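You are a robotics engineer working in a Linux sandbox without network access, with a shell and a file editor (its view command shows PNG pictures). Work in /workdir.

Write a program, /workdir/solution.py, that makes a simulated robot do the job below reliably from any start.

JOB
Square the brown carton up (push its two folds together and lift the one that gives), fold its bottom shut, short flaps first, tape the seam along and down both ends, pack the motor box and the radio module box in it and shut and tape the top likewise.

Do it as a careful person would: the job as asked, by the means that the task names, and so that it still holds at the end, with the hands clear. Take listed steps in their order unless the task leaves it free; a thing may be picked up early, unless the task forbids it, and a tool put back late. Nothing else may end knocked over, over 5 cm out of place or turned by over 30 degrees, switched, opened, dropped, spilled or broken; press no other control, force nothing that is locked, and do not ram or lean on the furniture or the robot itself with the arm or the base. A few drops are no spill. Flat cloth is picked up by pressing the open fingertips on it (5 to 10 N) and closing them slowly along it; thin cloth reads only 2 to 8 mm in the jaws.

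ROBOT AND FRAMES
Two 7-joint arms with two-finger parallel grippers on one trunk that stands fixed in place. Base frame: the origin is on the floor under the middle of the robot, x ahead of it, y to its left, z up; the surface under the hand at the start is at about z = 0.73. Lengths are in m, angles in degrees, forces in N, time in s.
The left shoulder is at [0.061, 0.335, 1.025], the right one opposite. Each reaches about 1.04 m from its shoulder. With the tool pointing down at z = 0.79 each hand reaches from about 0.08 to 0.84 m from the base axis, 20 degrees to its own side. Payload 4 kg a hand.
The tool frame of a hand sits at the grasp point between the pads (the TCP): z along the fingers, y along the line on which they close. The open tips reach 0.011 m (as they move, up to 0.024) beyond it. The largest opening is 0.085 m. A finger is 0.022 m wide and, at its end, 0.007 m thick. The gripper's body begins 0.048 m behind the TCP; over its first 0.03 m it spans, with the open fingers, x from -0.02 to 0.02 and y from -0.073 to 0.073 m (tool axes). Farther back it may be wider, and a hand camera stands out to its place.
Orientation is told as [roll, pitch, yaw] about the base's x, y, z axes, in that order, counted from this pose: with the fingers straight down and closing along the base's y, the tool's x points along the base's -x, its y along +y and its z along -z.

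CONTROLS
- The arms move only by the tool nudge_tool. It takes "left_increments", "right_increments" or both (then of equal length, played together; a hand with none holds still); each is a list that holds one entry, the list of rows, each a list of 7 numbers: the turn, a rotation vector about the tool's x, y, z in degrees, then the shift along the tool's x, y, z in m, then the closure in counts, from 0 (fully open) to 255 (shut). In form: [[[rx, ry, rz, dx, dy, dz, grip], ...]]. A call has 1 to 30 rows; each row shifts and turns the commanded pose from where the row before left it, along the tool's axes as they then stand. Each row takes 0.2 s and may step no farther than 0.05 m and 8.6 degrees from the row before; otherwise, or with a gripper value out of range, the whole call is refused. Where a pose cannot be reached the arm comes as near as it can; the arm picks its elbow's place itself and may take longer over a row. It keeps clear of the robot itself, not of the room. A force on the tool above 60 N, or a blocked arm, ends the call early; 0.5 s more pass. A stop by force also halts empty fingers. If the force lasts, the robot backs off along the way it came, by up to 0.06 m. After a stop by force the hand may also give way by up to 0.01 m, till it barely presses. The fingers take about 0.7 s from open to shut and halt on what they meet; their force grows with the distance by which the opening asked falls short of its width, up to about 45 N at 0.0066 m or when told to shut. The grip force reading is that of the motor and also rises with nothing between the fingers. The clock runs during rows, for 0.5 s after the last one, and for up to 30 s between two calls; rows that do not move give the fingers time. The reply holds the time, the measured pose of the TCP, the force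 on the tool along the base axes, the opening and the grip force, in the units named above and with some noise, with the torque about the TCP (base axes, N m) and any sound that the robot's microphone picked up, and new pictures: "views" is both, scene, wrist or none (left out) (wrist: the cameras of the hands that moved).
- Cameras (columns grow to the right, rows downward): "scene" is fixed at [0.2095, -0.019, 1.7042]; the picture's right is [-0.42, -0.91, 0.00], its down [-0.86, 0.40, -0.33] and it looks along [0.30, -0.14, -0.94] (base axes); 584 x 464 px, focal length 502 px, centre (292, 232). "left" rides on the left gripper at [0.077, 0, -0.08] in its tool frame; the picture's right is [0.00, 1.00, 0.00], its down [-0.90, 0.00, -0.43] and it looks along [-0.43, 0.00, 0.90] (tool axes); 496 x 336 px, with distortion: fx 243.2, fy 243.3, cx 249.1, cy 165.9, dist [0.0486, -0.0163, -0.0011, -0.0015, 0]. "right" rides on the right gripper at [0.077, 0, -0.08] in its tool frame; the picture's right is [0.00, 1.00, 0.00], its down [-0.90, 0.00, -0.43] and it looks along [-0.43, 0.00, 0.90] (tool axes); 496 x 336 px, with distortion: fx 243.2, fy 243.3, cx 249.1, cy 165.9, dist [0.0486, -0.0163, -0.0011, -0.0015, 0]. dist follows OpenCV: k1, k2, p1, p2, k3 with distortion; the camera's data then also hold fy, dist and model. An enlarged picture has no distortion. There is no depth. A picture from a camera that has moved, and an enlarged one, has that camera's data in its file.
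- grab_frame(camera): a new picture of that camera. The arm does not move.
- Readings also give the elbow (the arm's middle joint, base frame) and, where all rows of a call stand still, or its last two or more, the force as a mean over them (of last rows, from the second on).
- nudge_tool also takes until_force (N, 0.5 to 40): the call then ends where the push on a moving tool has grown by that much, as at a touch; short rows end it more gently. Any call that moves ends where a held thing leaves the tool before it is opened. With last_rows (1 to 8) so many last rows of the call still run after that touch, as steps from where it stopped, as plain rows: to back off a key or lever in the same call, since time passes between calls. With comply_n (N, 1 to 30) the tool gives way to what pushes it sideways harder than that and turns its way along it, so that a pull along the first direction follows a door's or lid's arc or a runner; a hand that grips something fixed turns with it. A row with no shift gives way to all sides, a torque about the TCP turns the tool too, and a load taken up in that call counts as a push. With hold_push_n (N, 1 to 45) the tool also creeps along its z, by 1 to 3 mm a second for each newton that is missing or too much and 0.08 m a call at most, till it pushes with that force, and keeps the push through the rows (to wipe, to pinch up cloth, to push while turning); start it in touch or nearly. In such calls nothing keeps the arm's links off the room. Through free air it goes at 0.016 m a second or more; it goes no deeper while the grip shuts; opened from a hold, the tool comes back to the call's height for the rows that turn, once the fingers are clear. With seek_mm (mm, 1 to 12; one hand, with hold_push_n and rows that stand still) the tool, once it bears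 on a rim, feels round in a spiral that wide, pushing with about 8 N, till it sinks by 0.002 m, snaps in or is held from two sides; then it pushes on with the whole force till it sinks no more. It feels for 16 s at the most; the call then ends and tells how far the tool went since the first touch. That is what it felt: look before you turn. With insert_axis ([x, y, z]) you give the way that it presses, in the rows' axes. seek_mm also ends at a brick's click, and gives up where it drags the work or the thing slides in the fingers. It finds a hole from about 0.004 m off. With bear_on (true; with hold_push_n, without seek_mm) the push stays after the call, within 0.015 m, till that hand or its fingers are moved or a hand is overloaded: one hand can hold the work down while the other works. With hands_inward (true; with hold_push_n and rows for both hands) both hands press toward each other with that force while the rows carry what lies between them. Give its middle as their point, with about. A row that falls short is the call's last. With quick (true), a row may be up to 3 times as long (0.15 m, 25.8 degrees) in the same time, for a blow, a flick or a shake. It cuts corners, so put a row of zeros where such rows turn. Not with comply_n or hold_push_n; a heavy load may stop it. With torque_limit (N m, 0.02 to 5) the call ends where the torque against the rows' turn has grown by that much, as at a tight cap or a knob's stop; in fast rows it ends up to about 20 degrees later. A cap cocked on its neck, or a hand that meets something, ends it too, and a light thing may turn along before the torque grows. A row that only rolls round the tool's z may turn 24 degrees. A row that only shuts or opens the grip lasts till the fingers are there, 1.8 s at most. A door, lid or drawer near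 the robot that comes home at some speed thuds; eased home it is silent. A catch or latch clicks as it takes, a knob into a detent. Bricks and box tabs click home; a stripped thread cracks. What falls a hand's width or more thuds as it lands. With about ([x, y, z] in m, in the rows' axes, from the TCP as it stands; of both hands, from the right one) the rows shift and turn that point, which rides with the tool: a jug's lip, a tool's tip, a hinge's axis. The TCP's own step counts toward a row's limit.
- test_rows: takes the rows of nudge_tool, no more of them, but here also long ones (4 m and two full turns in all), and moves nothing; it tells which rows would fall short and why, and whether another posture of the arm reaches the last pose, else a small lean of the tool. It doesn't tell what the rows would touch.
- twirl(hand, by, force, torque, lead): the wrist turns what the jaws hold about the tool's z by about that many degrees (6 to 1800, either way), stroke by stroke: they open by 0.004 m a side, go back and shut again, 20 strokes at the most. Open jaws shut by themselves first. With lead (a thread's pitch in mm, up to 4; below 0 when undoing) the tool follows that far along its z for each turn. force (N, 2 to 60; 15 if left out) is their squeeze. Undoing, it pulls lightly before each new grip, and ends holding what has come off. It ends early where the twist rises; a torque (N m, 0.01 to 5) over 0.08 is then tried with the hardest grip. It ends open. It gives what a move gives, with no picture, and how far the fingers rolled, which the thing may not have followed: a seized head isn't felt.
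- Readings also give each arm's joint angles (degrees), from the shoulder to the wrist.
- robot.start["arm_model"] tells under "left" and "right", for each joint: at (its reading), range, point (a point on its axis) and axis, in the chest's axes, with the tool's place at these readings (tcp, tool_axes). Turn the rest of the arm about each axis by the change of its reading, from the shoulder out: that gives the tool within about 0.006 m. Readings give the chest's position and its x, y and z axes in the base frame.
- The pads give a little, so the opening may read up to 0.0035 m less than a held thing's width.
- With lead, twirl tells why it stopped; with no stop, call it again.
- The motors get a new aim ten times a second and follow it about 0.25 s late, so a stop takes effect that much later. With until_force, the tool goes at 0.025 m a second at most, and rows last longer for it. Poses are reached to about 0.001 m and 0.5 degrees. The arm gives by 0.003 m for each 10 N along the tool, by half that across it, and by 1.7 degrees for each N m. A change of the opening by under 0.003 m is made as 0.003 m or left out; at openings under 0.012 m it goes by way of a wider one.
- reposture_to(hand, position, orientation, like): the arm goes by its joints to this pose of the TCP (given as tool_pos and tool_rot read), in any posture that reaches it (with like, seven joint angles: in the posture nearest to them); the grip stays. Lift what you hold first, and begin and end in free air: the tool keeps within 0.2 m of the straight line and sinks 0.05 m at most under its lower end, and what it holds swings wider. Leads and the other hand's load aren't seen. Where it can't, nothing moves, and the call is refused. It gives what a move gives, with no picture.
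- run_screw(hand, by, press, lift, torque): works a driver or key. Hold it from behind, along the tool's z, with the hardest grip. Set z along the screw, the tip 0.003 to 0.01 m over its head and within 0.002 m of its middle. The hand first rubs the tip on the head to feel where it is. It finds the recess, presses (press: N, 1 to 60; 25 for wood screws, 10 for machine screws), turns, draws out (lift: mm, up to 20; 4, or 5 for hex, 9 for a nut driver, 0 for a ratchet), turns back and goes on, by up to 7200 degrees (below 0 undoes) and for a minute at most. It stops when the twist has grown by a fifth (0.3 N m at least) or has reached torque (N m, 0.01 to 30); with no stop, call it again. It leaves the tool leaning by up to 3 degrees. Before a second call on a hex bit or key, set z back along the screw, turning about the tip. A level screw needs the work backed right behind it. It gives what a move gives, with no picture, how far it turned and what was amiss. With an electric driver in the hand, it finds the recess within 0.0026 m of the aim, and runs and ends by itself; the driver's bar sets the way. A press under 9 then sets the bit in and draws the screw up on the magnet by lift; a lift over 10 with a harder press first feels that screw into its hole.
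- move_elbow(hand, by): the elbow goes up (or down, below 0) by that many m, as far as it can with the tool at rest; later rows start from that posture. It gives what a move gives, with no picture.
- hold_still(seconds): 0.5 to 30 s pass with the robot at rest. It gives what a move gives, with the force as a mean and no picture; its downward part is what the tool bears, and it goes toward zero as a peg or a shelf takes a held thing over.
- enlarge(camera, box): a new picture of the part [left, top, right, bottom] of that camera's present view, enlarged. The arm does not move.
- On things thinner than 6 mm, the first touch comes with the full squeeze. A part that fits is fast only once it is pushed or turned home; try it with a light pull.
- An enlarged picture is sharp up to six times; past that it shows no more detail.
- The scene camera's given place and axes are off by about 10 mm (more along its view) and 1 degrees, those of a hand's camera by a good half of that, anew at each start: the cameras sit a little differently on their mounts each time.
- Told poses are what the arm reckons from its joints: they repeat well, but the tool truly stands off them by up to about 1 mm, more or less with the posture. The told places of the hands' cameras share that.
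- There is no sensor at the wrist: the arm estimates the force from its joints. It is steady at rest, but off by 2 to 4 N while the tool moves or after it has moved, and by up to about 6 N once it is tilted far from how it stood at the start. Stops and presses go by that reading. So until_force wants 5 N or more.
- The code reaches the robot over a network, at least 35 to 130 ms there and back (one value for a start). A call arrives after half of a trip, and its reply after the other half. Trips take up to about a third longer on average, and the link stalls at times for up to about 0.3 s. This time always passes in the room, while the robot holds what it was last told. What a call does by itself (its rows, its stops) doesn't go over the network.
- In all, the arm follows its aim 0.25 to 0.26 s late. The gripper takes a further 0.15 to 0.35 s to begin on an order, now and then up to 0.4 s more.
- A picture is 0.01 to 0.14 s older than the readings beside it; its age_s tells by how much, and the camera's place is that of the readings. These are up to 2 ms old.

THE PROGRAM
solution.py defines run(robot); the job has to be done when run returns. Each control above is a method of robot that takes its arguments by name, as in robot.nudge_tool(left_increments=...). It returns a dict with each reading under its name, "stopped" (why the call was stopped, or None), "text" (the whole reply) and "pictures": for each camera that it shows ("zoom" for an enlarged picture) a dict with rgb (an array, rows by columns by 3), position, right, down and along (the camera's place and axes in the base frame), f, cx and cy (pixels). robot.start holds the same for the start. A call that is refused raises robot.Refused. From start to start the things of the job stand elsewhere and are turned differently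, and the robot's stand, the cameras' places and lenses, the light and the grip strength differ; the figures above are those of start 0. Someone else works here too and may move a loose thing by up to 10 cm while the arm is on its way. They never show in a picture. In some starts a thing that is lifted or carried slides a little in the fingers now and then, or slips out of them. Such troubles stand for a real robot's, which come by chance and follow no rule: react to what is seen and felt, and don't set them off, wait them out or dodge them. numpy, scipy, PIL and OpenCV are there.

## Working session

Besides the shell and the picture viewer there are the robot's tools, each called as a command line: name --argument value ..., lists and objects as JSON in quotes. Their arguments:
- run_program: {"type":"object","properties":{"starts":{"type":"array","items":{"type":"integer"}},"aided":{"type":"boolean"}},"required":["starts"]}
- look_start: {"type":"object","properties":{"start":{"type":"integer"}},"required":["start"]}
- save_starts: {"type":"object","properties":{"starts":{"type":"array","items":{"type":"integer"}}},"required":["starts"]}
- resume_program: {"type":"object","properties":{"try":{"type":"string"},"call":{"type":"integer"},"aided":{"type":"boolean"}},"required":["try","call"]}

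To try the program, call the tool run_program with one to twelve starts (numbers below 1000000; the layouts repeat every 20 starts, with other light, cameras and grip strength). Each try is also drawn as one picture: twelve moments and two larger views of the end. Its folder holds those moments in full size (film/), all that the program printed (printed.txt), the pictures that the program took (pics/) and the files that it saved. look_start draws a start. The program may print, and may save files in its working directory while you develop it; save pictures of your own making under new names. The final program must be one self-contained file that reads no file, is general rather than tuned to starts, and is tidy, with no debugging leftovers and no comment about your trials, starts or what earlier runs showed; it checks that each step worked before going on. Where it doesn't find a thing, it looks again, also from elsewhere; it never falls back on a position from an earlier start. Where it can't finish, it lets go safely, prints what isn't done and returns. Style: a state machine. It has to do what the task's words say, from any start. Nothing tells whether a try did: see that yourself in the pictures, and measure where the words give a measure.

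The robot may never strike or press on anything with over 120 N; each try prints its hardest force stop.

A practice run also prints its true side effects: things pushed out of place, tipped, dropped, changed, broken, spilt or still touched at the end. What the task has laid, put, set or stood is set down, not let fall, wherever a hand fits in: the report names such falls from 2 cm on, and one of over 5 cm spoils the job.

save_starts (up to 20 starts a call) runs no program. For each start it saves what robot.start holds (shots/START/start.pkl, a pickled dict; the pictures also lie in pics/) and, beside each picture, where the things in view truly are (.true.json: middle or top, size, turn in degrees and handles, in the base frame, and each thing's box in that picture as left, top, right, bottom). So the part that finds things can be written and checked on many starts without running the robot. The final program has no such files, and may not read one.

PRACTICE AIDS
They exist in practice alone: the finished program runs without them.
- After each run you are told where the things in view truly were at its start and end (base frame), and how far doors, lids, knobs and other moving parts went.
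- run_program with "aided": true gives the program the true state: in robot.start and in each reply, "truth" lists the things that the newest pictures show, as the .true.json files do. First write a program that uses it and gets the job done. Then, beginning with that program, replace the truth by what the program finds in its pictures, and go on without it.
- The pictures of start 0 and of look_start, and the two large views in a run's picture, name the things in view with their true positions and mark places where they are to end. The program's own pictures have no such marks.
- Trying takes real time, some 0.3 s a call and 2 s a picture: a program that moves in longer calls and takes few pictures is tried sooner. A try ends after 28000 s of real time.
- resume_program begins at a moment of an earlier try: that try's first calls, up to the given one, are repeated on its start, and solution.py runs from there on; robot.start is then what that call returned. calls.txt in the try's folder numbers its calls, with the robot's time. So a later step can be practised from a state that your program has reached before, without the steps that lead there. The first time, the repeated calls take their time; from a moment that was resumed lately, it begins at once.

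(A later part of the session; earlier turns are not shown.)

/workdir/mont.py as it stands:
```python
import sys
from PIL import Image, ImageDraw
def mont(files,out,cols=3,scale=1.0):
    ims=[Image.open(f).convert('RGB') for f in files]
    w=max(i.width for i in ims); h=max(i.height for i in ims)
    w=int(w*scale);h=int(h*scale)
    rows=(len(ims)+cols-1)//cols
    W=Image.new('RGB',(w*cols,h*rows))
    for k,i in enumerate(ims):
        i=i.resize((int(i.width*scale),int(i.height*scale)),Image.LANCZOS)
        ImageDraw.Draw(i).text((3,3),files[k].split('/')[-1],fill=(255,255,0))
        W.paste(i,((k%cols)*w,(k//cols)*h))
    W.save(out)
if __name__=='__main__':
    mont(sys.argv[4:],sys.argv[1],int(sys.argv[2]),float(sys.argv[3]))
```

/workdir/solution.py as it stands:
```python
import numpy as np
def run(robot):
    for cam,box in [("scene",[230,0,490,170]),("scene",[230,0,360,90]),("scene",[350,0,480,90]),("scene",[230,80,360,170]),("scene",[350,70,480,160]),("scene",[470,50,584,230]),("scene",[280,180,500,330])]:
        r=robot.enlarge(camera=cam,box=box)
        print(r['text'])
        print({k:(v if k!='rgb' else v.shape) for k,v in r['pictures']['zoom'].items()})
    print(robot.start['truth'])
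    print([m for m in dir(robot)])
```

View /workdir/view/m.png

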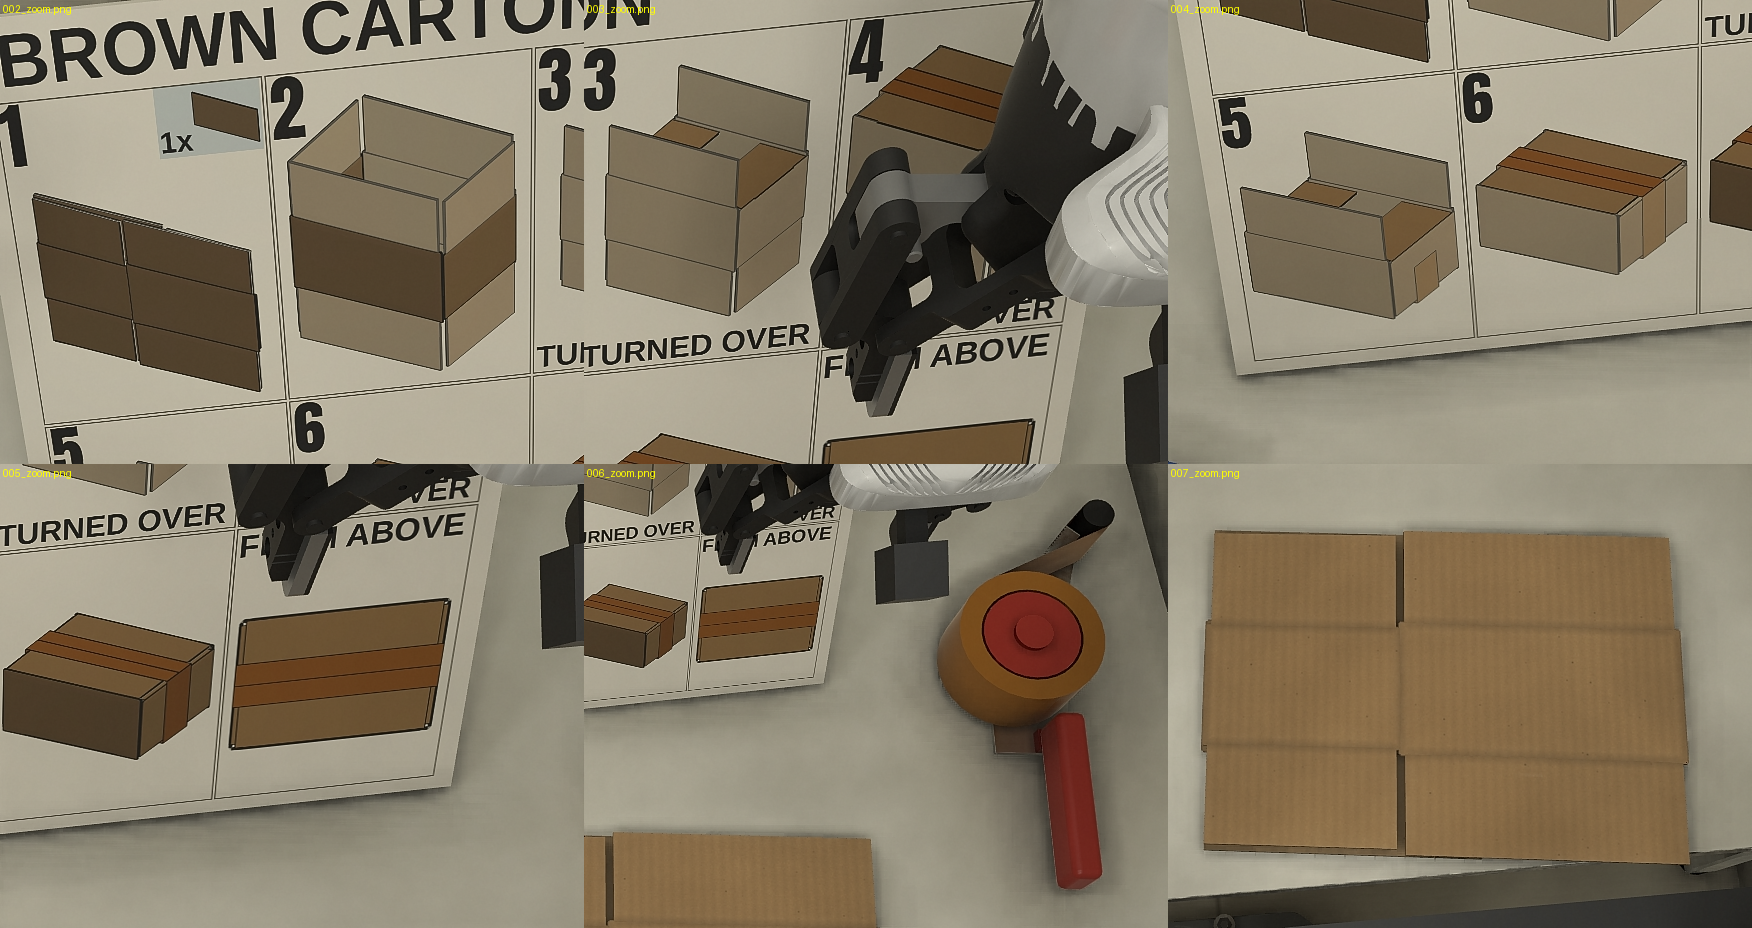

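View /workdir/runs/002_start7/film.png

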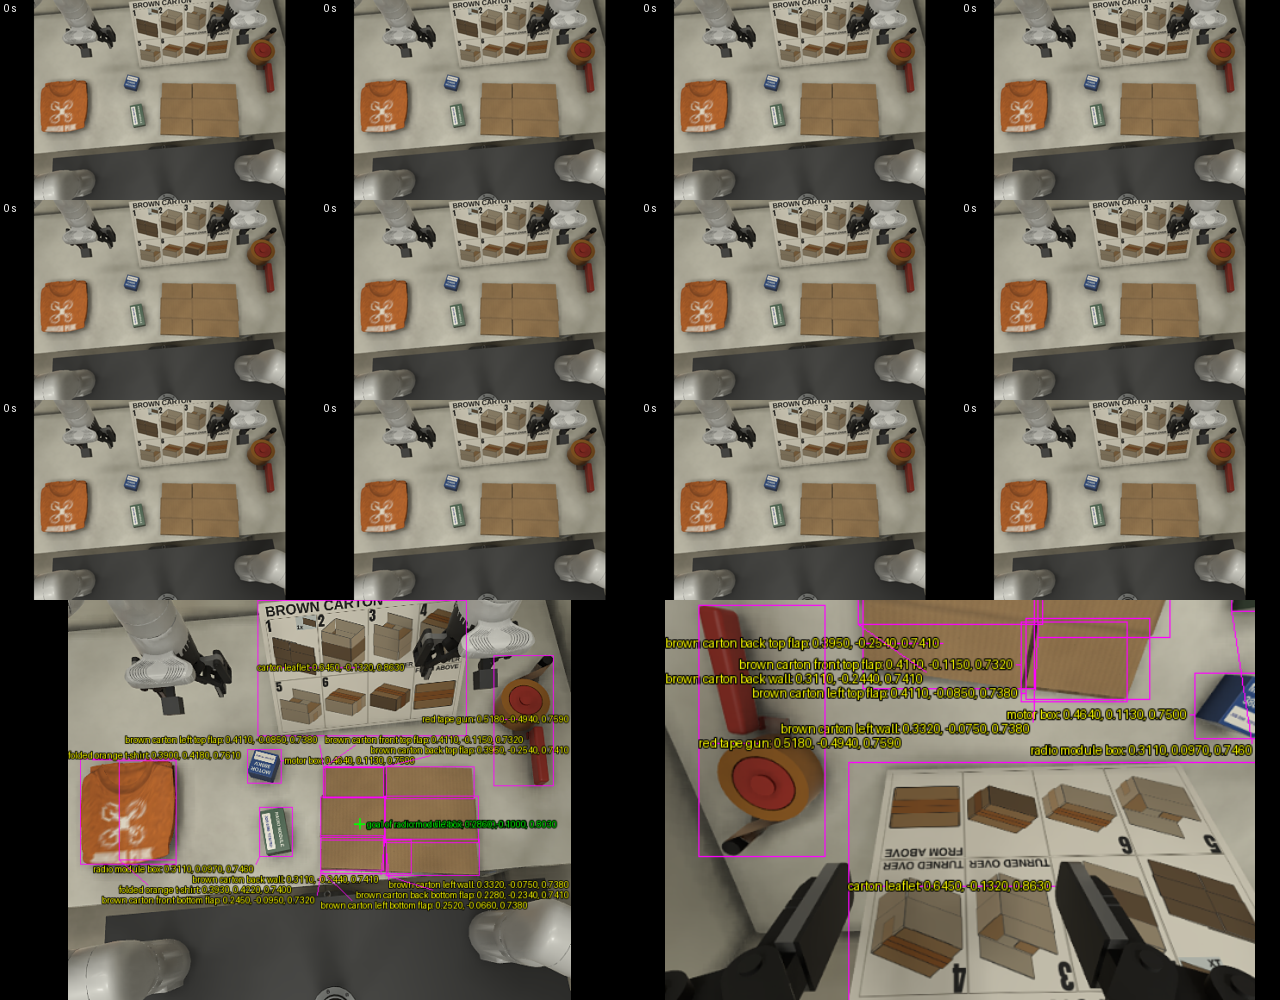

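```bash
cd /workdir; pip list 2>/dev/null | head -40; mkdir -p dev; cat > dev/lib.py <<'EOF'
import math, time, pickle
import numpy as np
import cv2
from scipy.spatial.transform import Rotation as Rot
np.set_printoptions(precision=4, suppress=True, linewidth=160)
R0=np.diag([-1.,1.,-1.])
def V(*a): return np.array(a,float)
def unit(v): v=np.asarray(v,float); return v/np.linalg.norm(v)
def rot(axis,deg): return Rot.from_rotvec(unit(axis)*math.radians(deg)).as_matrix()
X,Y,Z=np.eye(3)
def rpy(r,p,y): return Rot.from_euler('xyz',[r,p,y],degrees=True).as_matrix()@R0
def to_rpy(R): return Rot.from_matrix(R@R0).as_euler('xyz',degrees=True)
def frame(z,y):
    z=unit(z); y=np.asarray(y,float); y=unit(y-z*(y@z)); return np.column_stack([np.cross(y,z),y,z])
def framex(z,x):
    z=unit(z); x=np.asarray(x,float); x=unit(x-z*(x@z)); return np.column_stack([x,np.cross(z,x),z])
def ang(Ra,Rb): return math.degrees(np.linalg.norm(Rot.from_matrix(Ra.T@Rb).as_rotvec()))
CAM_P=V(0.077,0,-0.08)
CAM_R=np.column_stack([V(0,1,0),unit([-0.902,0,-0.4315]),unit([-0.4315,0,0.902])])
def cam_pose(eye,target,down):
    z=unit(np.asarray(target)-eye); d=np.asarray(down,float); d=unit(d-z*(d@z))
    C=np.column_stack([np.cross(d,z),d,z]); R=C@CAM_R.T
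    return eye-R@CAM_P,R
class Bot:
    def __init__(s,robot):
        s.robot=robot; s.r=robot.start; s.n=0
        s.p={};s.R={};s.g={};s.truth={}
        for h in('left','right'):
            s.sync(h); w=s.r[h+'_grip_width']; s.g[h]=int(np.clip(round(255*(1-w/0.085)),0,255))
        s.take(s.r)
    def take(s,r):
        if 'left_tool_pos' in r: s.r=r
        t=r.get('truth')
        if t:
            if isinstance(t,dict): t=t['things']
            for x in t: s.truth[x['name']]=x
        return r
    def pos(s,h): return np.array(s.r[h+'_tool_pos'])
    def ori(s,h): return rpy(*s.r[h+'_tool_rot'])
    def force(s,h): return np.array(s.r[h+'_ft_force'])
    def sync(s,h): s.p[h]=s.pos(h); s.R[h]=s.ori(h)
    def call(s,name,**kw):
        s.n+=1
        return s.take(getattr(s.robot,name)(**kw))
    def show(s,tag=''):
        r=s.r
        print(f"[{s.n}] {tag} t={r['time_s']} stop={r.get('stopped')}")
        for h in('left','right'):
            print('   ',h[0],r[h+'_tool_pos'],r[h+'_tool_rot'],'err',((s.pos(h)-s.p[h])*1000).round(1),round(ang(s.ori(h),s.R[h]),1),'F',r[h+'_ft_force'],'M',r[h+'_moment'],'w',r[h+'_grip_width'],r[h+'_grasp_force'],'q',[int(q) for q in r[h+'_joint angles']])
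        for l in r['text'].split('\n'):
            if not l.startswith(('left_','right_','time_s','chest')) and l.strip(): print('    >',l)
    def move(s,left=None,right=None,step=0.04,turn=8.0,views=None,hold=0,**kw):
        """left/right: list of (p,R,grip); None entries keep the former value"""
        paths={h:(w if isinstance(w,list) else [w]) for h,w in(('left',left),('right',right)) if w is not None}
        N=max(len(w) for w in paths.values())
        cur={h:(s.p[h],s.R[h],s.g[h]) for h in paths}
        seq={h:[] for h in paths}
        for i in range(N):
            tg={};n=1
            for h,w in paths.items():
                t=tuple(w[min(i,len(w)-1)])+(None,None)
                t=tuple(cur[h][k] if t[k] is None else t[k] for k in range(3)); t=(np.asarray(t[0],float),)+t[1:]
                tg[h]=t
                n=max(n,math.ceil(np.linalg.norm(t[0]-cur[h][0])/step-1e-6),math.ceil(ang(t[1],cur[h][1])/turn-1e-6))
            for h in paths:
                a,b=cur[h],tg[h]; rv=Rot.from_matrix(a[1].T@b[1]).as_rotvec()
                for k in range(1,n+1):
                    seq[h].append((a[0]+(b[0]-a[0])*k/n,a[1]@Rot.from_rotvec(rv*k/n).as_matrix(),b[2]))
                cur[h]=b
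        for h in paths: seq[h]+=[seq[h][-1]]*hold
        M=len(next(iter(seq.values())))
        for i in range(0,M,30):
            args={}
            for h in paths:
                rows=[];p,R=s.p[h],s.R[h]
                for q,Q,g in seq[h][i:i+30]:
                    rows.append([float(x) for x in Rot.from_matrix(R.T@Q).as_rotvec(degrees=True)]+[float(x) for x in R.T@(q-p)]+[int(g)])
                    p,R=q,Q
                args[h+'_increments']=[rows]; s.p[h],s.R[h],s.g[h]=p,R,g
            if views and i+30>=M: args['views']=views
            r=s.call('nudge_tool',**args,**kw)
            if r['stopped']:
                for h in paths: s.sync(h)
                break
        return r
    def repose(s,h,p,R,like=None):
        kw={} if like is None else {'like':[float(x) for x in like]}
        r=s.call('reposture_to',hand=h,position=[float(x) for x in p],orientation=[float(x) for x in to_rpy(R)],**kw)
        s.sync(h); return r
    def zoom(s,cam,box): return s.call('enlarge',camera=cam,box=[int(b) for b in box])['pictures']['zoom']
    def grab(s,cam): return s.call('grab_frame',camera=cam)['pictures'][cam]
    def parts(s):
        out=[]
        for k,t in s.truth.items():
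            if 'now' in t: out.append(k.replace('brown carton ','')+f" {t['now']}")
        c=s.truth.get('brown carton',{})
        print('    T:',c.get('centre'),c.get('yaw'),c.get('tilt'),'; '.join(sorted(out)))
EOF
cat > b.sh <<'EOF'
#!/bin/bash
cd /workdir; cat dev/lib.py "$@" > solution.py; python3 -m py_compile solution.py
EOF
chmod +x b.sh
cat > dev/e1.py <<'EOF'
def run(robot):
    import os
    print(os.getcwd())
    b=Bot(robot)
    g=b.truth['red tape gun']; c=V(*g['centre']); Rg=rot(Z,g['yaw'])
    print(g)
    b.move(left=(V(0.45,0.2,1.05),))
    for eye,tg,down in [(c+V(0,0,0.28),c,X),(c+V(0.09,0,0.17),c+V(0.09,0,0),X),(c+V(-0.03,0,0.17),c+V(-0.03,0,0),X),
        (c+V(0.09,0.16,0.14),c+V(0.09,0,0),-Y),(c+V(0.0,0.16,0.14),c+V(0.0,0,0),-Y),(c+V(-0.08,0.12,0.14),c+V(0.06,0,0),V(1,-1,0))]:
        p,R=cam_pose(eye,tg,down)
        r=b.move(right=(p,R,0),views='wrist'); b.show()
        b.zoom('right',[124,40,372,208])
EOF
./b.sh dev/e1.py
```

```text
(no output)
```

run_program --starts '[7]' --aided true

```text
start 7: the program ran to its end; ended at 10 s after 13 calls; force stops 0; side effects: none; picture: runs/003_start7/film.png
truly, at the start (base frame, m): brown carton middle [0.328, -0.105, 0.732], turned -97.0 degrees; motor box middle [0.464, 0.113, 0.75], turned 70.0 degrees; brown carton inside top [0.286, -0.1, 0.803], turned -97.0 degrees; radio module box middle [0.311, 0.097, 0.746], turned -174.0 degrees; carton leaflet middle [0.645, -0.132, 0.863], turned -89.0 degrees; brown carton back top flap middle [0.395, -0.254, 0.741], turned to 0.0 degrees (shut 90.0, open 0.0); brown carton front top flap middle [0.411, -0.115, 0.732], turned to 0.0 degrees (shut 90.0, open 0.0); brown carton back wall middle [0.311, -0.244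, 0.741], turned to 178.0 degrees (shut 90.0, open 0.0); brown carton left top flap middle [0.411, -0.085, 0.738], turned to 0.0 degrees (shut 90.0, open 0.0); folded orange t-shirt middle [0.39, 0.418, 0.761], turned -89.0 degrees; folded orange t-shirt middle [0.393, 0.422, 0.74], turned -91.0 degrees; brown carton left wall middle [0.332, -0.075, 0.738], turned to 2.0 degrees (shut 90.0, open 0.0); red tape gun middle [0.518, -0.494, 0.759], turned -7.0 degrees; brown carton back bottom flap middle [0.228, -0.234, 0.741], turned to 0.0 degrees (shut 90.0, open 0.0); brown carton front bottom flap middle [0.245, -0.095, 0.732], turned to 0.0 degrees (shut 90.0, open 0.0); brown carton left bottom flap middle [0.252, -0.066, 0.738], turned to 0.0 degrees (shut 90.0, open 0.0)
truly, at the end (base frame, m): brown carton middle [0.328, -0.105, 0.732], turned -97.0 degrees; motor box middle [0.464, 0.113, 0.75], turned 70.0 degrees; brown carton inside top [0.286, -0.1, 0.803], turned -97.0 degrees; radio module box middle [0.311, 0.097, 0.746], turned -174.0 degrees; red tape gun middle [0.518, -0.494, 0.759], turned -7.0 degrees; brown carton back top flap middle [0.395, -0.254, 0.741], turned to 0.0 degrees (shut 90.0, open 0.0); brown carton back wall middle [0.311, -0.244, 0.741], turned to 178.0 degrees (shut 90.0, open 0.0); carton leaflet middle [0.645, -0.132, 0.863], turned -89.0 degrees; folded orange t-shirt middle [0.39, 0.418, 0.761], turned -89.0 degrees; brown carton front top flap middle [0.411, -0.115, 0.732], turned to 0.0 degrees (shut 90.0, open 0.0); folded orange t-shirt middle [0.393, 0.422, 0.74], turned -91.0 degrees; brown carton back bottom flap middle [0.228, -0.234, 0.741], turned to 0.0 degrees (shut 90.0, open 0.0); brown carton left top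 flap middle [0.411, -0.085, 0.738], turned to 0.0 degrees (shut 90.0, open 0.0); brown carton left wall middle [0.332, -0.075, 0.738], turned to 2.0 degrees (shut 90.0, open 0.0)
truly, parts that move: brown carton back top flap turns from 90 (shut) to 0 (open) degrees: 0 at the start, 0 to 0 on the way, 0 at the end; brown carton front top flap turns from 90 (shut) to 0 (open) degrees: 0 at the start, 0 to 0 on the way, 0 at the end; brown carton back wall turns from 90 (shut) to 0 (open) degrees: 178 at the start, 178 to 178 on the way, 178 at the end; brown carton left top flap turns from 90 (shut) to 0 (open) degrees: 0 at the start, 0 to 0 on the way, 0 at the end; brown carton left wall turns from 90 (shut) to 0 (open) degrees: 2 at the start, 2 to 2 on the way, 2 at the end; brown carton back bottom flap turns from 90 (shut) to 0 (open) degrees: 0 at the start, 0 to 0 on the way, 0 at the end; brown carton front bottom flap turns from 90 (shut) to 0 (open) degrees: 0 at the start, 0 to 0 on the way, 0 at the end; brown carton left bottom flap turns from 90 (shut) to 0 (open) degrees: 0 at the start, 0 to 0 on the way, 0 at the end
0.16, -0.15] w 0.0853 0.0 q [-39, 71, -75, 61, 59, 110, 159]
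    > right joints allow a turn about the tool's z of: [360.0, -20.0]
    > the right upper arm leant on something, up to 38 N
    > stops so far: 1
    > stopped in row 3 (right hand): the arm was blocked (upper arm on something outside); the commanded pose is now the measured one
[8]  t=7.3 stop=stopped in row 4 (right hand): the arm was blocked; the commanded pose is now the measured one
    l [0.4499, 0.1991, 1.05] [0.0, 0.1, 0.0] err [-0.1 -0.9  0. ] 0.1 F [0.3, -1.3, -0.3] M [0.07, 0.19, 0.05] w 0.0853 0.1 q [-9, 18, -38, 87, 11, 77, 149]
    r [0.5432, -0.475, 0.8631] [-7.1, 17.1, -17.4] err [0. 0. 0.] 0.0 F [1.0, -2.0, -3.4] M [0.08, 0.41, -0.06] w 0.0853 0.1 q [-40, 68, -73, 66, 58, 101, 141]
    > right joints allow a turn about the tool's z of: [360.0, -40.0]
    > the right upper arm leant on something, up to 41 N
    > stops so far: 2
    > stopped in row 4 (right hand): the arm was blocked; the commanded pose is now the measured one
[10]  t=8.5 stop=stopped in row 3 (right hand): the arm was blocked (upper arm on something outside); the commanded pose is now the measured one
    l [0.45, 0.1992, 1.0499] [0.0, 0.1, 0.0] err [ 0.  -0.8 -0.1] 0.1 F [0.3, -1.4, 0.0] M [0.08, 0.2, 0.07] w 0.0853 0.1 q [-9, 18, -38, 87, 11, 77, 149]
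    r [0.5424, -0.4642, 0.8603] [-8.4, 13.8, -23.0] err [0. 0. 0.] 0.0 F [-0.1, -0.1, -1.9] M [-0.11, 0.07, -0.07] w 0.0853 0.1 q [-40, 67, -73, 71, 58, 97, 132]
    > right joints allow a turn about the tool's z of: [360.0, -50.0]
    > the right upper arm leant on something, up to 28 N
    > stops so far: 3
    > stopped in row 3 (right hand): the arm was blocked (upper arm on something outside); the commanded pose is now the measured one
[12]  t=9.4 stop=stopped in row 2 (right hand): the arm was blocked; the commanded pose is now the measured one
    l [0.45, 0.1991, 1.05] [0.0, 0.1, 0.0] err [ 0.  -0.9  0. ] 0.1 F [-0.4, -1.3, 0.2] M [0.06, 0.1, 0.02] w 0.0853 0.1 q [-9, 18, -38, 87, 11, 77, 149]
    r [0.5419, -0.4568, 0.8572] [-8.3, 12.6, -23.4] err [0. 0. 0.] 0.0 F [-0.6, -1.4, -0.8] M [0.11, -0.07, -0.04] w 0.0853 0.1 q [-40, 66, -73, 73, 58, 96, 130]
    > right joints allow a turn about the tool's z of: [360.0, -50.0]
    > the right upper arm leant on something, up to 51 N
    > hardest press of base, trunk or arm so far: 45 N
    > stops so far: 4
    > stopped in row 2 (right hand): the arm was blocked; the commanded pose is now the measured one
```

```bash
cd /workdir; head -30 runs/003_start7/printed.txt; ls runs/003_start7/pics/*.png; python3 mont.py view/m.png 3 1 $(ls runs/003_start7/pics/*.png | tail -12 | head -9)
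```

```text
/workdir/runs/003_start7
{'name': 'red tape gun', 'centre': [0.518, -0.494, 0.759], 'size': [0.307, 0.125, 0.058], 'yaw': -7.0, 'tilt': 0, 'foot_top_z': [0.73, 0.788], 'handles': [[0.423, -0.501, 0.759]]}
[2]  t=3.3 stop=None
    l [0.4501, 0.1997, 1.0503] [0.1, 0.1, 0.0] err [ 0.1 -0.3  0.3] 0.0 F [0.3, -0.9, -0.5] M [0.02, 0.12, 0.07] w 0.0853 0.2 q [-9, 18, -38, 87, 11, 77, 150]
    r [0.5522, -0.4943, 0.9331] [0.1, 25.5, -0.1] err [-0.7 -0.3 -0.5] 0.2 F [1.0, -1.3, -1.3] M [0.05, 0.09, -0.11] w 0.0853 0.1 q [-31, 62, -56, 46, 45, 112, 173]
    > right joints allow a turn about the tool's z of: [360.0, 0.0]
[4]  t=4.6 stop=None
    l [0.4501, 0.1997, 1.0504] [0.1, 0.1, 0.0] err [ 0.1 -0.3  0.4] 0.0 F [0.4, -0.8, 0.0] M [0.02, 0.15, 0.05] w 0.0853 0.1 q [-9, 18, -38, 87, 11, 77, 150]
    r [0.6033, -0.4929, 0.8686] [-0.3, 25.3, -0.3] err [-39.6   1.1  45. ] 0.4 F [-0.9, -2.6, -1.3] M [0.16, -0.11, -0.18] w 0.0853 0.1 q [-25, 76, -71, 31, 65, 117, 175]
    > right hand out of reach, approached as far as the arm can: row 3 (row 3: joint 6, 7 at its end (1 is at the shoulder); short by 0.025 m and 0.0 degrees)
    > right joints allow a turn about the tool's z of: [360.0, 0.0]
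[6]  t=6.0 stop=stopped in row 3 (right hand): the arm was blocked (upper arm on something outside); the commanded pose is now the measured one
    l [0.4501, 0.1993, 1.05] [0.0, 0.1, 0.0] err [ 0.1 -0.7  0. ] 0.1 F [0.0, -1.2, 0.6] M [0.02, 0.17, 0.08] w 0.0853 0.0 q [-9, 18, -38, 87, 11, 77, 149]
    r [0.527, -0.4882, 0.8672] [-1.1, 25.0, -0.1] err [0. 0. 0.] 0.0 F [0.3, -2.5, -1.4] M [0.2, 0.16, -0.15] w 0.0853 0.0 q [-39, 71, -75, 61, 59, 110, 159]
    > right joints allow a turn about the tool's z of: [360.0, -20.0]
    > the right upper arm leant on something, up to 38 N
    > stops so far: 1
    > stopped in row 3 (right hand): the arm was blocked (upper arm on something outside); the commanded pose is now the measured one
[8]  t=7.3 stop=stopped in row 4 (right hand): the arm was blocked; the commanded pose is now the measured one
    l [0.4499, 0.1991, 1.05] [0.0, 0.1, 0.0] err [-0.1 -0.9  0. ] 0.1 F [0.3, -1.3, -0.3] M [0.07, 0.19, 0.05] w 0.0853 0.1 q [-9, 18, -38, 87, 11, 77, 149]
    r [0.5432, -0.475, 0.8631] [-7.1, 17.1, -17.4] err [0. 0. 0.] 0.0 F [1.0, -2.0, -3.4] M [0.08, 0.41, -0.06] w 0.0853 0.1 q [-40, 68, -73, 66, 58, 101, 141]
    > right joints allow a turn about the tool's z of: [360.0, -40.0]
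    > the right upper arm leant on something, up to 41 N
    > stops so far: 2
    > stopped in row 4 (right hand): the arm was blocked; the commanded pose is now the measured one
[10]  t=8.5 stop=stopped in row 3 (right hand): the arm was blocked (upper arm on something outside); the commanded pose is now the measured one
    l [0.45, 0.1992, 1.0499] [0.0, 0.1, 0.0] err [ 0.  -0.8 -0.1] 0.1 F [0.3, -1.4, 0.0] M [0.08, 0.2, 0.07] w 0.0853 0.1 q [-9, 18, -38, 87, 11, 77, 149]
    r [0.5424, -0.4642, 0.8603] [-8.4, 13.8, -23.0] err [0. 0. 0.] 0.0 F [-0.1, -0.1, -1.9] M [-0.11, 0.07, -0.07] w 0.0853 0.1 q [-40, 67, -73, 71, 58, 97, 132]
    > right joints allow a turn about the tool's z of: [360.0, -50.0]
    > the right upper arm leant on something, up to 28 N
runs/003_start7/pics/000_left.png
runs/003_start7/pics/000_right.png
runs/003_start7/pics/000_scene.png
runs/003_start7/pics/002_right.png
runs/003_start7/pics/003_zoom.png
runs/003_start7/pics/004_right.png
runs/003_start7/pics/005_zoom.png
runs/003_start7/pics/006_right.png
runs/003_start7/pics/008_zoom.png
runs/003_start7/pics/009_right.png
runs/003_start7/pics/010_zoom.png
runs/003_start7/pics/011_right.png
runs/003_start7/pics/012_zoom.png
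runs/003_start7/pics/013_right.png
runs/003_start7/pics/014_zoom.png
```

View /workdir/view/m.png

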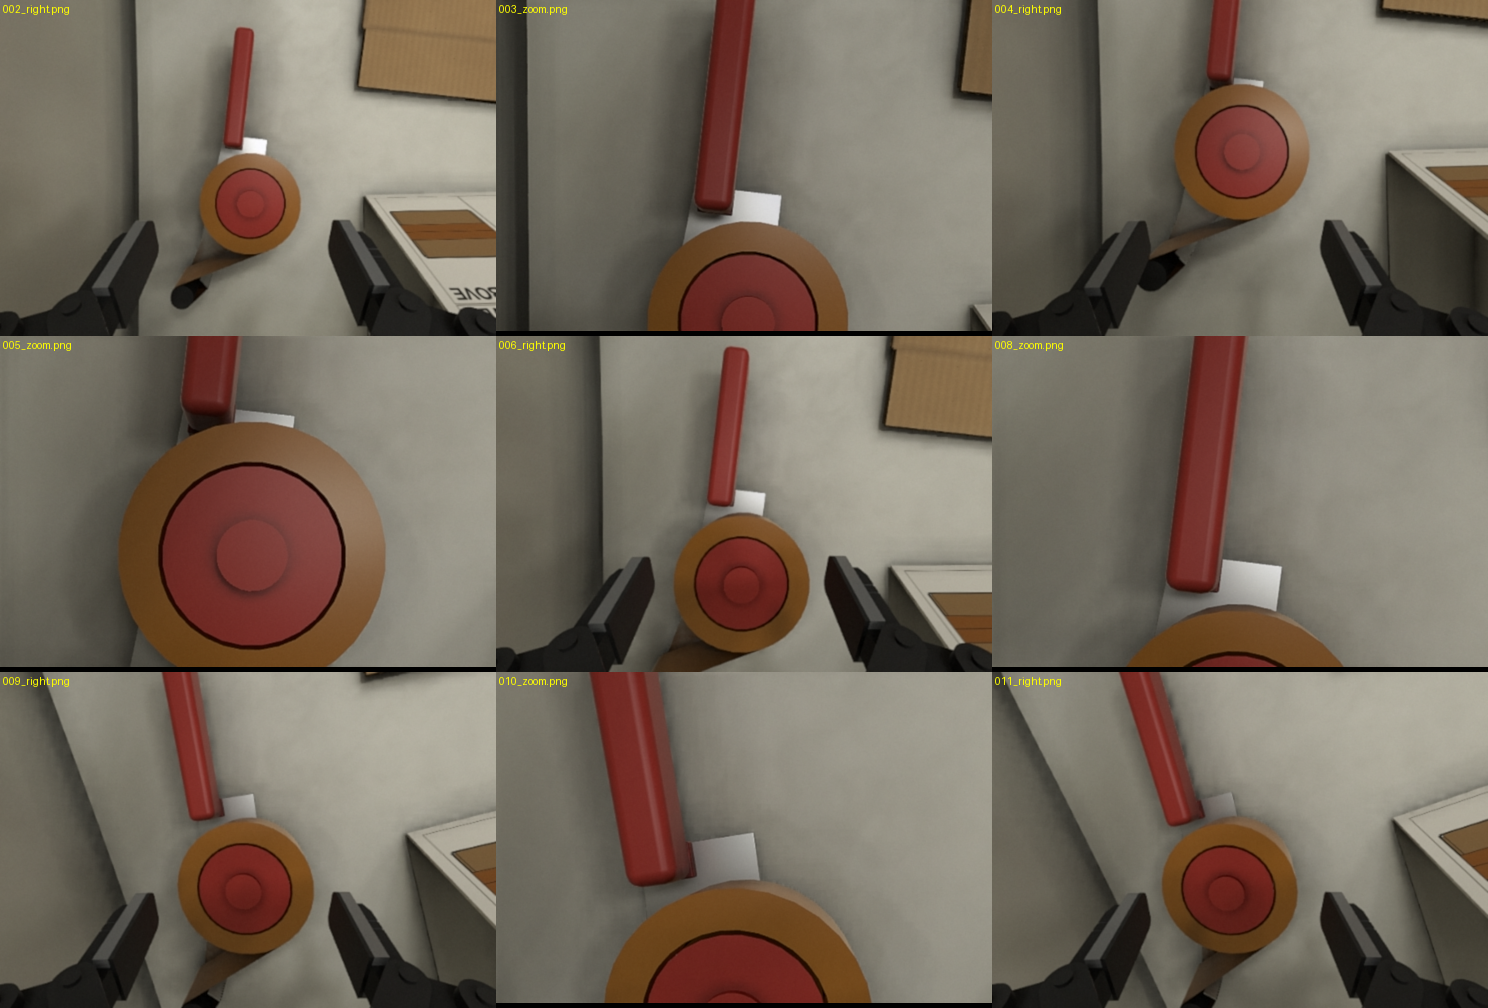

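```bash
cd /workdir; cat >> dev/lib.py <<'EOF'
def project(pic,P):
    P=np.atleast_2d(P)-pic['position']; x=P@pic['right']; y=P@pic['down']; z=P@pic['along']
    x=x/z;y=y/z
    if 'dist' in pic:
        k1,k2,p1,p2,k3=pic['dist']; r2=x*x+y*y; s=1+k1*r2+k2*r2*r2+k3*r2**3
        x,y=x*s+2*p1*x*y+p2*(r2+2*x*x),y*s+p1*(r2+2*y*y)+2*p2*x*y
    return np.column_stack([pic['cx']+pic['f']*x,pic['cy']+pic.get('fy',pic['f'])*y])
def zoom_at(b,cam,pic,P,size):
    u,v=project(pic,P)[0]; H,W=pic['rgb'].shape[:2]
    w=size*pic['f']/np.linalg.norm(P-pic['position']); w=min(max(w,W/6),W); h=w*H/W
    l=np.clip(u-w/2,0,W-w); t=np.clip(v-h/2,0,H-h)
    return b.zoom(cam,[l,t,l+w,t+h])
EOF
cat > dev/e1.py <<'EOF'
def run(robot):
    b=Bot(robot)
    g=b.truth['red tape gun']; c=V(*g['centre']); Rg=rot(Z,g['yaw'])
    nose=c+Rg@V(0.135,-0.045,0)
    zoom_at(b,'scene',robot.start['pictures']['scene'],nose,0.15)
    b.move(left=(V(0.45,0.2,1.05),))
    b.call('move_elbow',hand='right',by=0.1); b.show()
    for eye,down in [(nose+V(0,0,0.2),-Y),(nose+V(0,0.12,0.16),-Y),(nose+V(0.1,0.1,0.16),V(-1,-1,0)),(nose+V(0.12,0,0.16),V(-1,-0.2,0)),(nose+V(0.02,-0.1,0.17),V(-0.2,1,0))]:
        p,R=cam_pose(eye,nose,down)
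        r=b.move(right=(p,R,0),views='wrist'); b.show()
        print(r['right_elbow'])
        if r['stopped']: break
        zoom_at(b,'right',r['pictures']['right'],nose,0.1)
EOF
./b.sh dev/e1.py
```

```text
(no output)
```

run_program --starts '[3]' --aided true

```text
start 3: the program ran to its end; ended at 11 s after 13 calls; force stops 0; side effects: none; picture: runs/004_start3/film.png
truly, at the start (base frame, m): brown carton middle [0.364, -0.21, 0.732], turned -60.0 degrees; motor box middle [0.369, 0.031, 0.75], turned 178.0 degrees; brown carton inside top [0.327, -0.231, 0.803], turned -60.0 degrees; radio module box middle [0.475, 0.052, 0.746], turned 82.0 degrees; red tape gun middle [0.479, -0.52, 0.759], turned 22.0 degrees; brown carton back bottom flap middle [0.36, -0.373, 0.741], turned to 0.0 degrees (shut 90.0, open 0.0); brown carton back wall middle [0.433, -0.332, 0.741], turned to 178.0 degrees (shut 90.0, open 0.0); carton leaflet middle [0.723, -0.108, 0.863], turned -100.0 degrees; brown carton back top flap middle [0.506, -0.291, 0.741], turned to 0.0 degrees (shut 90.0, open 0.0); brown carton left top flap middle [0.419, -0.145, 0.738], turned to 0.0 degrees (shut 90.0, open 0.0); folded orange t-shirt middle [0.39, 0.318, 0.761], turned -89.0 degrees; brown carton front top flap middle [0.437, -0.169, 0.732], turned to 0.0 degrees (shut 90.0, open 0.0); brown carton front bottom flap middle [0.291, -0.252, 0.732], turned to 0.0 degrees (shut 90.0, open 0.0); folded orange t-shirt middle [0.393, 0.322, 0.74], turned -91.0 degrees; brown carton left bottom flap middle [0.279, -0.223, 0.738], turned to 0.0 degrees (shut 90.0, open 0.0); brown carton left wall middle [0.349, -0.184, 0.738], turned to 2.0 degrees (shut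 90.0, open 0.0)
truly, at the end (base frame, m): brown carton middle [0.364, -0.21, 0.732], turned -60.0 degrees; motor box middle [0.369, 0.031, 0.75], turned 178.0 degrees; brown carton inside top [0.327, -0.231, 0.803], turned -60.0 degrees; radio module box middle [0.475, 0.052, 0.746], turned 82.0 degrees; red tape gun middle [0.479, -0.52, 0.759], turned 22.0 degrees; brown carton back wall middle [0.433, -0.332, 0.741], turned to 178.0 degrees (shut 90.0, open 0.0); brown carton back top flap middle [0.506, -0.291, 0.741], turned to 0.0 degrees (shut 90.0, open 0.0); brown carton back bottom flap middle [0.36, -0.373, 0.741], turned to 0.0 degrees (shut 90.0, open 0.0); folded orange t-shirt middle [0.39, 0.318, 0.761], turned -89.0 degrees; folded orange t-shirt middle [0.393, 0.322, 0.74], turned -91.0 degrees; brown carton front top flap middle [0.437, -0.169, 0.732], turned to 0.0 degrees (shut 90.0, open 0.0); brown carton front bottom flap middle [0.291, -0.252, 0.732], turned to 0.0 degrees (shut 90.0, open 0.0); brown carton left wall middle [0.349, -0.184, 0.738], turned to 2.0 degrees (shut 90.0, open 0.0); brown carton left top flap middle [0.419, -0.145, 0.738], turned to 0.0 degrees (shut 90.0, open 0.0); brown carton left bottom flap middle [0.279, -0.223, 0.738], turned to 0.0 degrees (shut 90.0, open 0.0); carton leaflet middle [0.723, -0.108, 0.863], turned -100.0 degrees
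truly, parts that move: brown carton back bottom flap turns from 90 (shut) to 0 (open) degrees: 0 at the start, 0 to 0 on the way, 0 at the end; brown carton back wall turns from 90 (shut) to 0 (open) degrees: 178 at the start, 178 to 178 on the way, 178 at the end; brown carton back top flap turns from 90 (shut) to 0 (open) degrees: 0 at the start, 0 to 0 on the way, 0 at the end; brown carton left top flap turns from 90 (shut) to 0 (open) degrees: 0 at the start, 0 to 0 on the way, 0 at the end; brown carton front top flap turns from 90 (shut) to 0 (open) degrees: 0 at the start, 0 to 0 on the way, 0 at the end; brown carton front bottom flap turns from 90 (shut) to 0 (open) degrees: 0 at the start, 0 to 0 on the way, 0 at the end; brown carton left bottom flap turns from 90 (shut) to 0 (open) degrees: 0 at the start, 0 to 0 on the way, 0 at the end; brown carton left wall turns from 90 (shut) to 0 (open) degrees: 2 at the start, 2 to 2 on the way, 2 at the end
    > right hand out of reach, approached as far as the arm can: row 9 (row 9: joint 6, 7 at its end (1 is at the shoulder); short by 0.022 m and 7.0 degrees)
    > right joints allow a turn about the tool's z of: [0.0, -360.0]
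[0.457, -0.3278, 1.1641]
[6]  t=7.3 stop=None
    l [0.4497, 0.1995, 1.05] [0.0, 0.1, 0.0] err [-0.3 -0.5  0. ] 0.1 F [0.3, 1.6, 1.3] M [-0.32, 0.03, 0.0] w 0.0852 0.1 q [-4, 17, -31, 88, 9, 77, 152]
    r [0.5324, -0.4632, 0.9098] [5.2, -19.4, -62.2] err [-88.6  19.1  54.2] 30.7 F [1.3, 0.3, 0.2] M [0.26, 0.17, 0.3] w 0.0852 0.0 q [38, 74, 111, 109, -77, 86, -165]
    > right joints allow a turn about the tool's z of: [10.0, -360.0]
[0.3879, -0.0881, 1.1299]
[8]  t=8.7 stop=None
    l [0.4497, 0.1995, 1.0501] [0.0, 0.0, 0.1] err [-0.3 -0.5  0.1] 0.0 F [-0.9, 1.5, 1.2] M [-0.28, -0.14, -0.02] w 0.0852 0.1 q [-4, 17, -31, 88, 9, 77, 152]
    r [0.5375, -0.4596, 0.9116] [6.2, -19.4, -71.6] err [-115.7   19.4   48.4] 65.6 F [1.2, 0.1, 0.3] M [-0.04, 0.19, 0.13] w 0.0852 0.0 q [33, 87, 125, 107, -84, 103, -175]
    > right hand out of reach, approached as far as the arm can: row 2 (row 2: joint 7 at its end (1 is at the shoulder); short by 0.004 m and 6.0 degrees)
    > right joints allow a turn about the tool's z of: [0.0, -350.0]
[0.419, -0.11, 1.0391]
[10]  t=9.5 stop=None
    l [0.4497, 0.1995, 1.05] [0.0, 0.0, 0.1] err [-0.3 -0.5  0. ] 0.0 F [-0.7, 1.4, 1.1] M [-0.28, -0.13, -0.01] w 0.0852 0.1 q [-4, 17, -31, 88, 9, 77, 152]
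    r [0.5376, -0.4594, 0.9118] [5.7, -19.4, -71.4] err [-113.1   60.2   56.8] 100.4 F [1.4, 0.4, 0.3] M [-0.12, 0.18, 0.06] w 0.0852 0.0 q [33, 87, 125, 106, -83, 103, -175]
    > right hand out of reach, approached as far as the arm can: row 1 (row 1: joint 7 at its end (1 is at the shoulder); short by 0.008 m and 7.0 degrees)
    > right joints allow a turn about the tool's z of: [0.0, -350.0]
[0.419, -0.11, 1.0391]
[12]  t=10.5 stop=None
    l [0.4497, 0.1996, 1.05] [0.0, 0.0, 0.1] err [-0.3 -0.4  0. ] 0.0 F [0.0, 0.5, 0.7] M [-0.15, -0.01, -0.01] w 0.0852 0.1 q [-4, 17, -31, 88, 9, 77, 152]
    r [0.5376, -0.4595, 0.9108] [5.7, -19.5, -71.3] err [-86.9  69.1  54.2] 171.4 F [1.5, 0.1, 1.0] M [-0.11, 0.34, 0.03] w 0.0852 0.1 q [29, 93, 132, 106, -88, 113, -175]
    > right hand out of reach, approached as far as the arm can: row 1 (row 1: joint 7 at its end (1 is at the shoulder); short by 0.004 m and 7.0 degrees)
    > right joints allow a turn about the tool's z of: [0.0, -350.0]
[0.433, -0.1369, 0.9961]
```

```bash
cd /workdir; head -16 runs/004_start3/printed.txt;  python3 mont.py view/m.png 3 1 $(ls runs/004_start3/pics/*.png | tail -11 | head -6)
```

```text
[3]  t=2.9 stop=None
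    l [0.4497, 0.1995, 1.05] [0.0, 0.0, 0.0] err [-0.3 -0.5  0. ] 0.1 F [1.0, 0.7, 0.3] M [-0.12, 0.08, -0.06] w 0.0852 0.1 q [-4, 17, -31, 88, 9, 77, 152]
    r [0.4471, -0.4619, 1.0464] [-0.1, 0.0, 0.1] err [ 0.  -0.1  0. ] 0.1 F [1.0, 0.0, -0.8] M [-0.19, 0.2, 0.15] w 0.0852 0.0 q [12, 16, 42, 90, -11, 77, -148]
    > right hand out of reach, approached as far as the arm can: row 1
[4]  t=5.6 stop=None
    l [0.4497, 0.1995, 1.0501] [0.0, 0.0, 0.0] err [-0.3 -0.5  0.1] 0.1 F [0.5, 1.4, -0.1] M [-0.24, 0.02, -0.06] w 0.0852 0.0 q [-4, 17, -31, 88, 9, 77, 152]
    r [0.5626, -0.5188, 0.9167] [4.9, 17.2, -59.0] err [-58.4  27.3  63.1] 30.7 F [1.1, -0.3, -1.1] M [0.24, 0.07, 0.08] w 0.0852 0.0 q [2, 69, 91, 65, -75, 117, -175]
    > right hand out of reach, approached as far as the arm can: row 9 (row 9: joint 6, 7 at its end (1 is at the shoulder); short by 0.022 m and 7.0 degrees)
    > right joints allow a turn about the tool's z of: [0.0, -360.0]
[0.457, -0.3278, 1.1641]
[6]  t=7.3 stop=None
    l [0.4497, 0.1995, 1.05] [0.0, 0.1, 0.0] err [-0.3 -0.5  0. ] 0.1 F [0.3, 1.6, 1.3] M [-0.32, 0.03, 0.0] w 0.0852 0.1 q [-4, 17, -31, 88, 9, 77, 152]
    r [0.5324, -0.4632, 0.9098] [5.2, -19.4, -62.2] err [-88.6  19.1  54.2] 30.7 F [1.3, 0.3, 0.2] M [0.26, 0.17, 0.3] w 0.0852 0.0 q [38, 74, 111, 109, -77, 86, -165]
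    > right joints allow a turn about the tool's z of: [10.0, -360.0]
[0.3879, -0.0881, 1.1299]
[8]  t=8.7 stop=None
```

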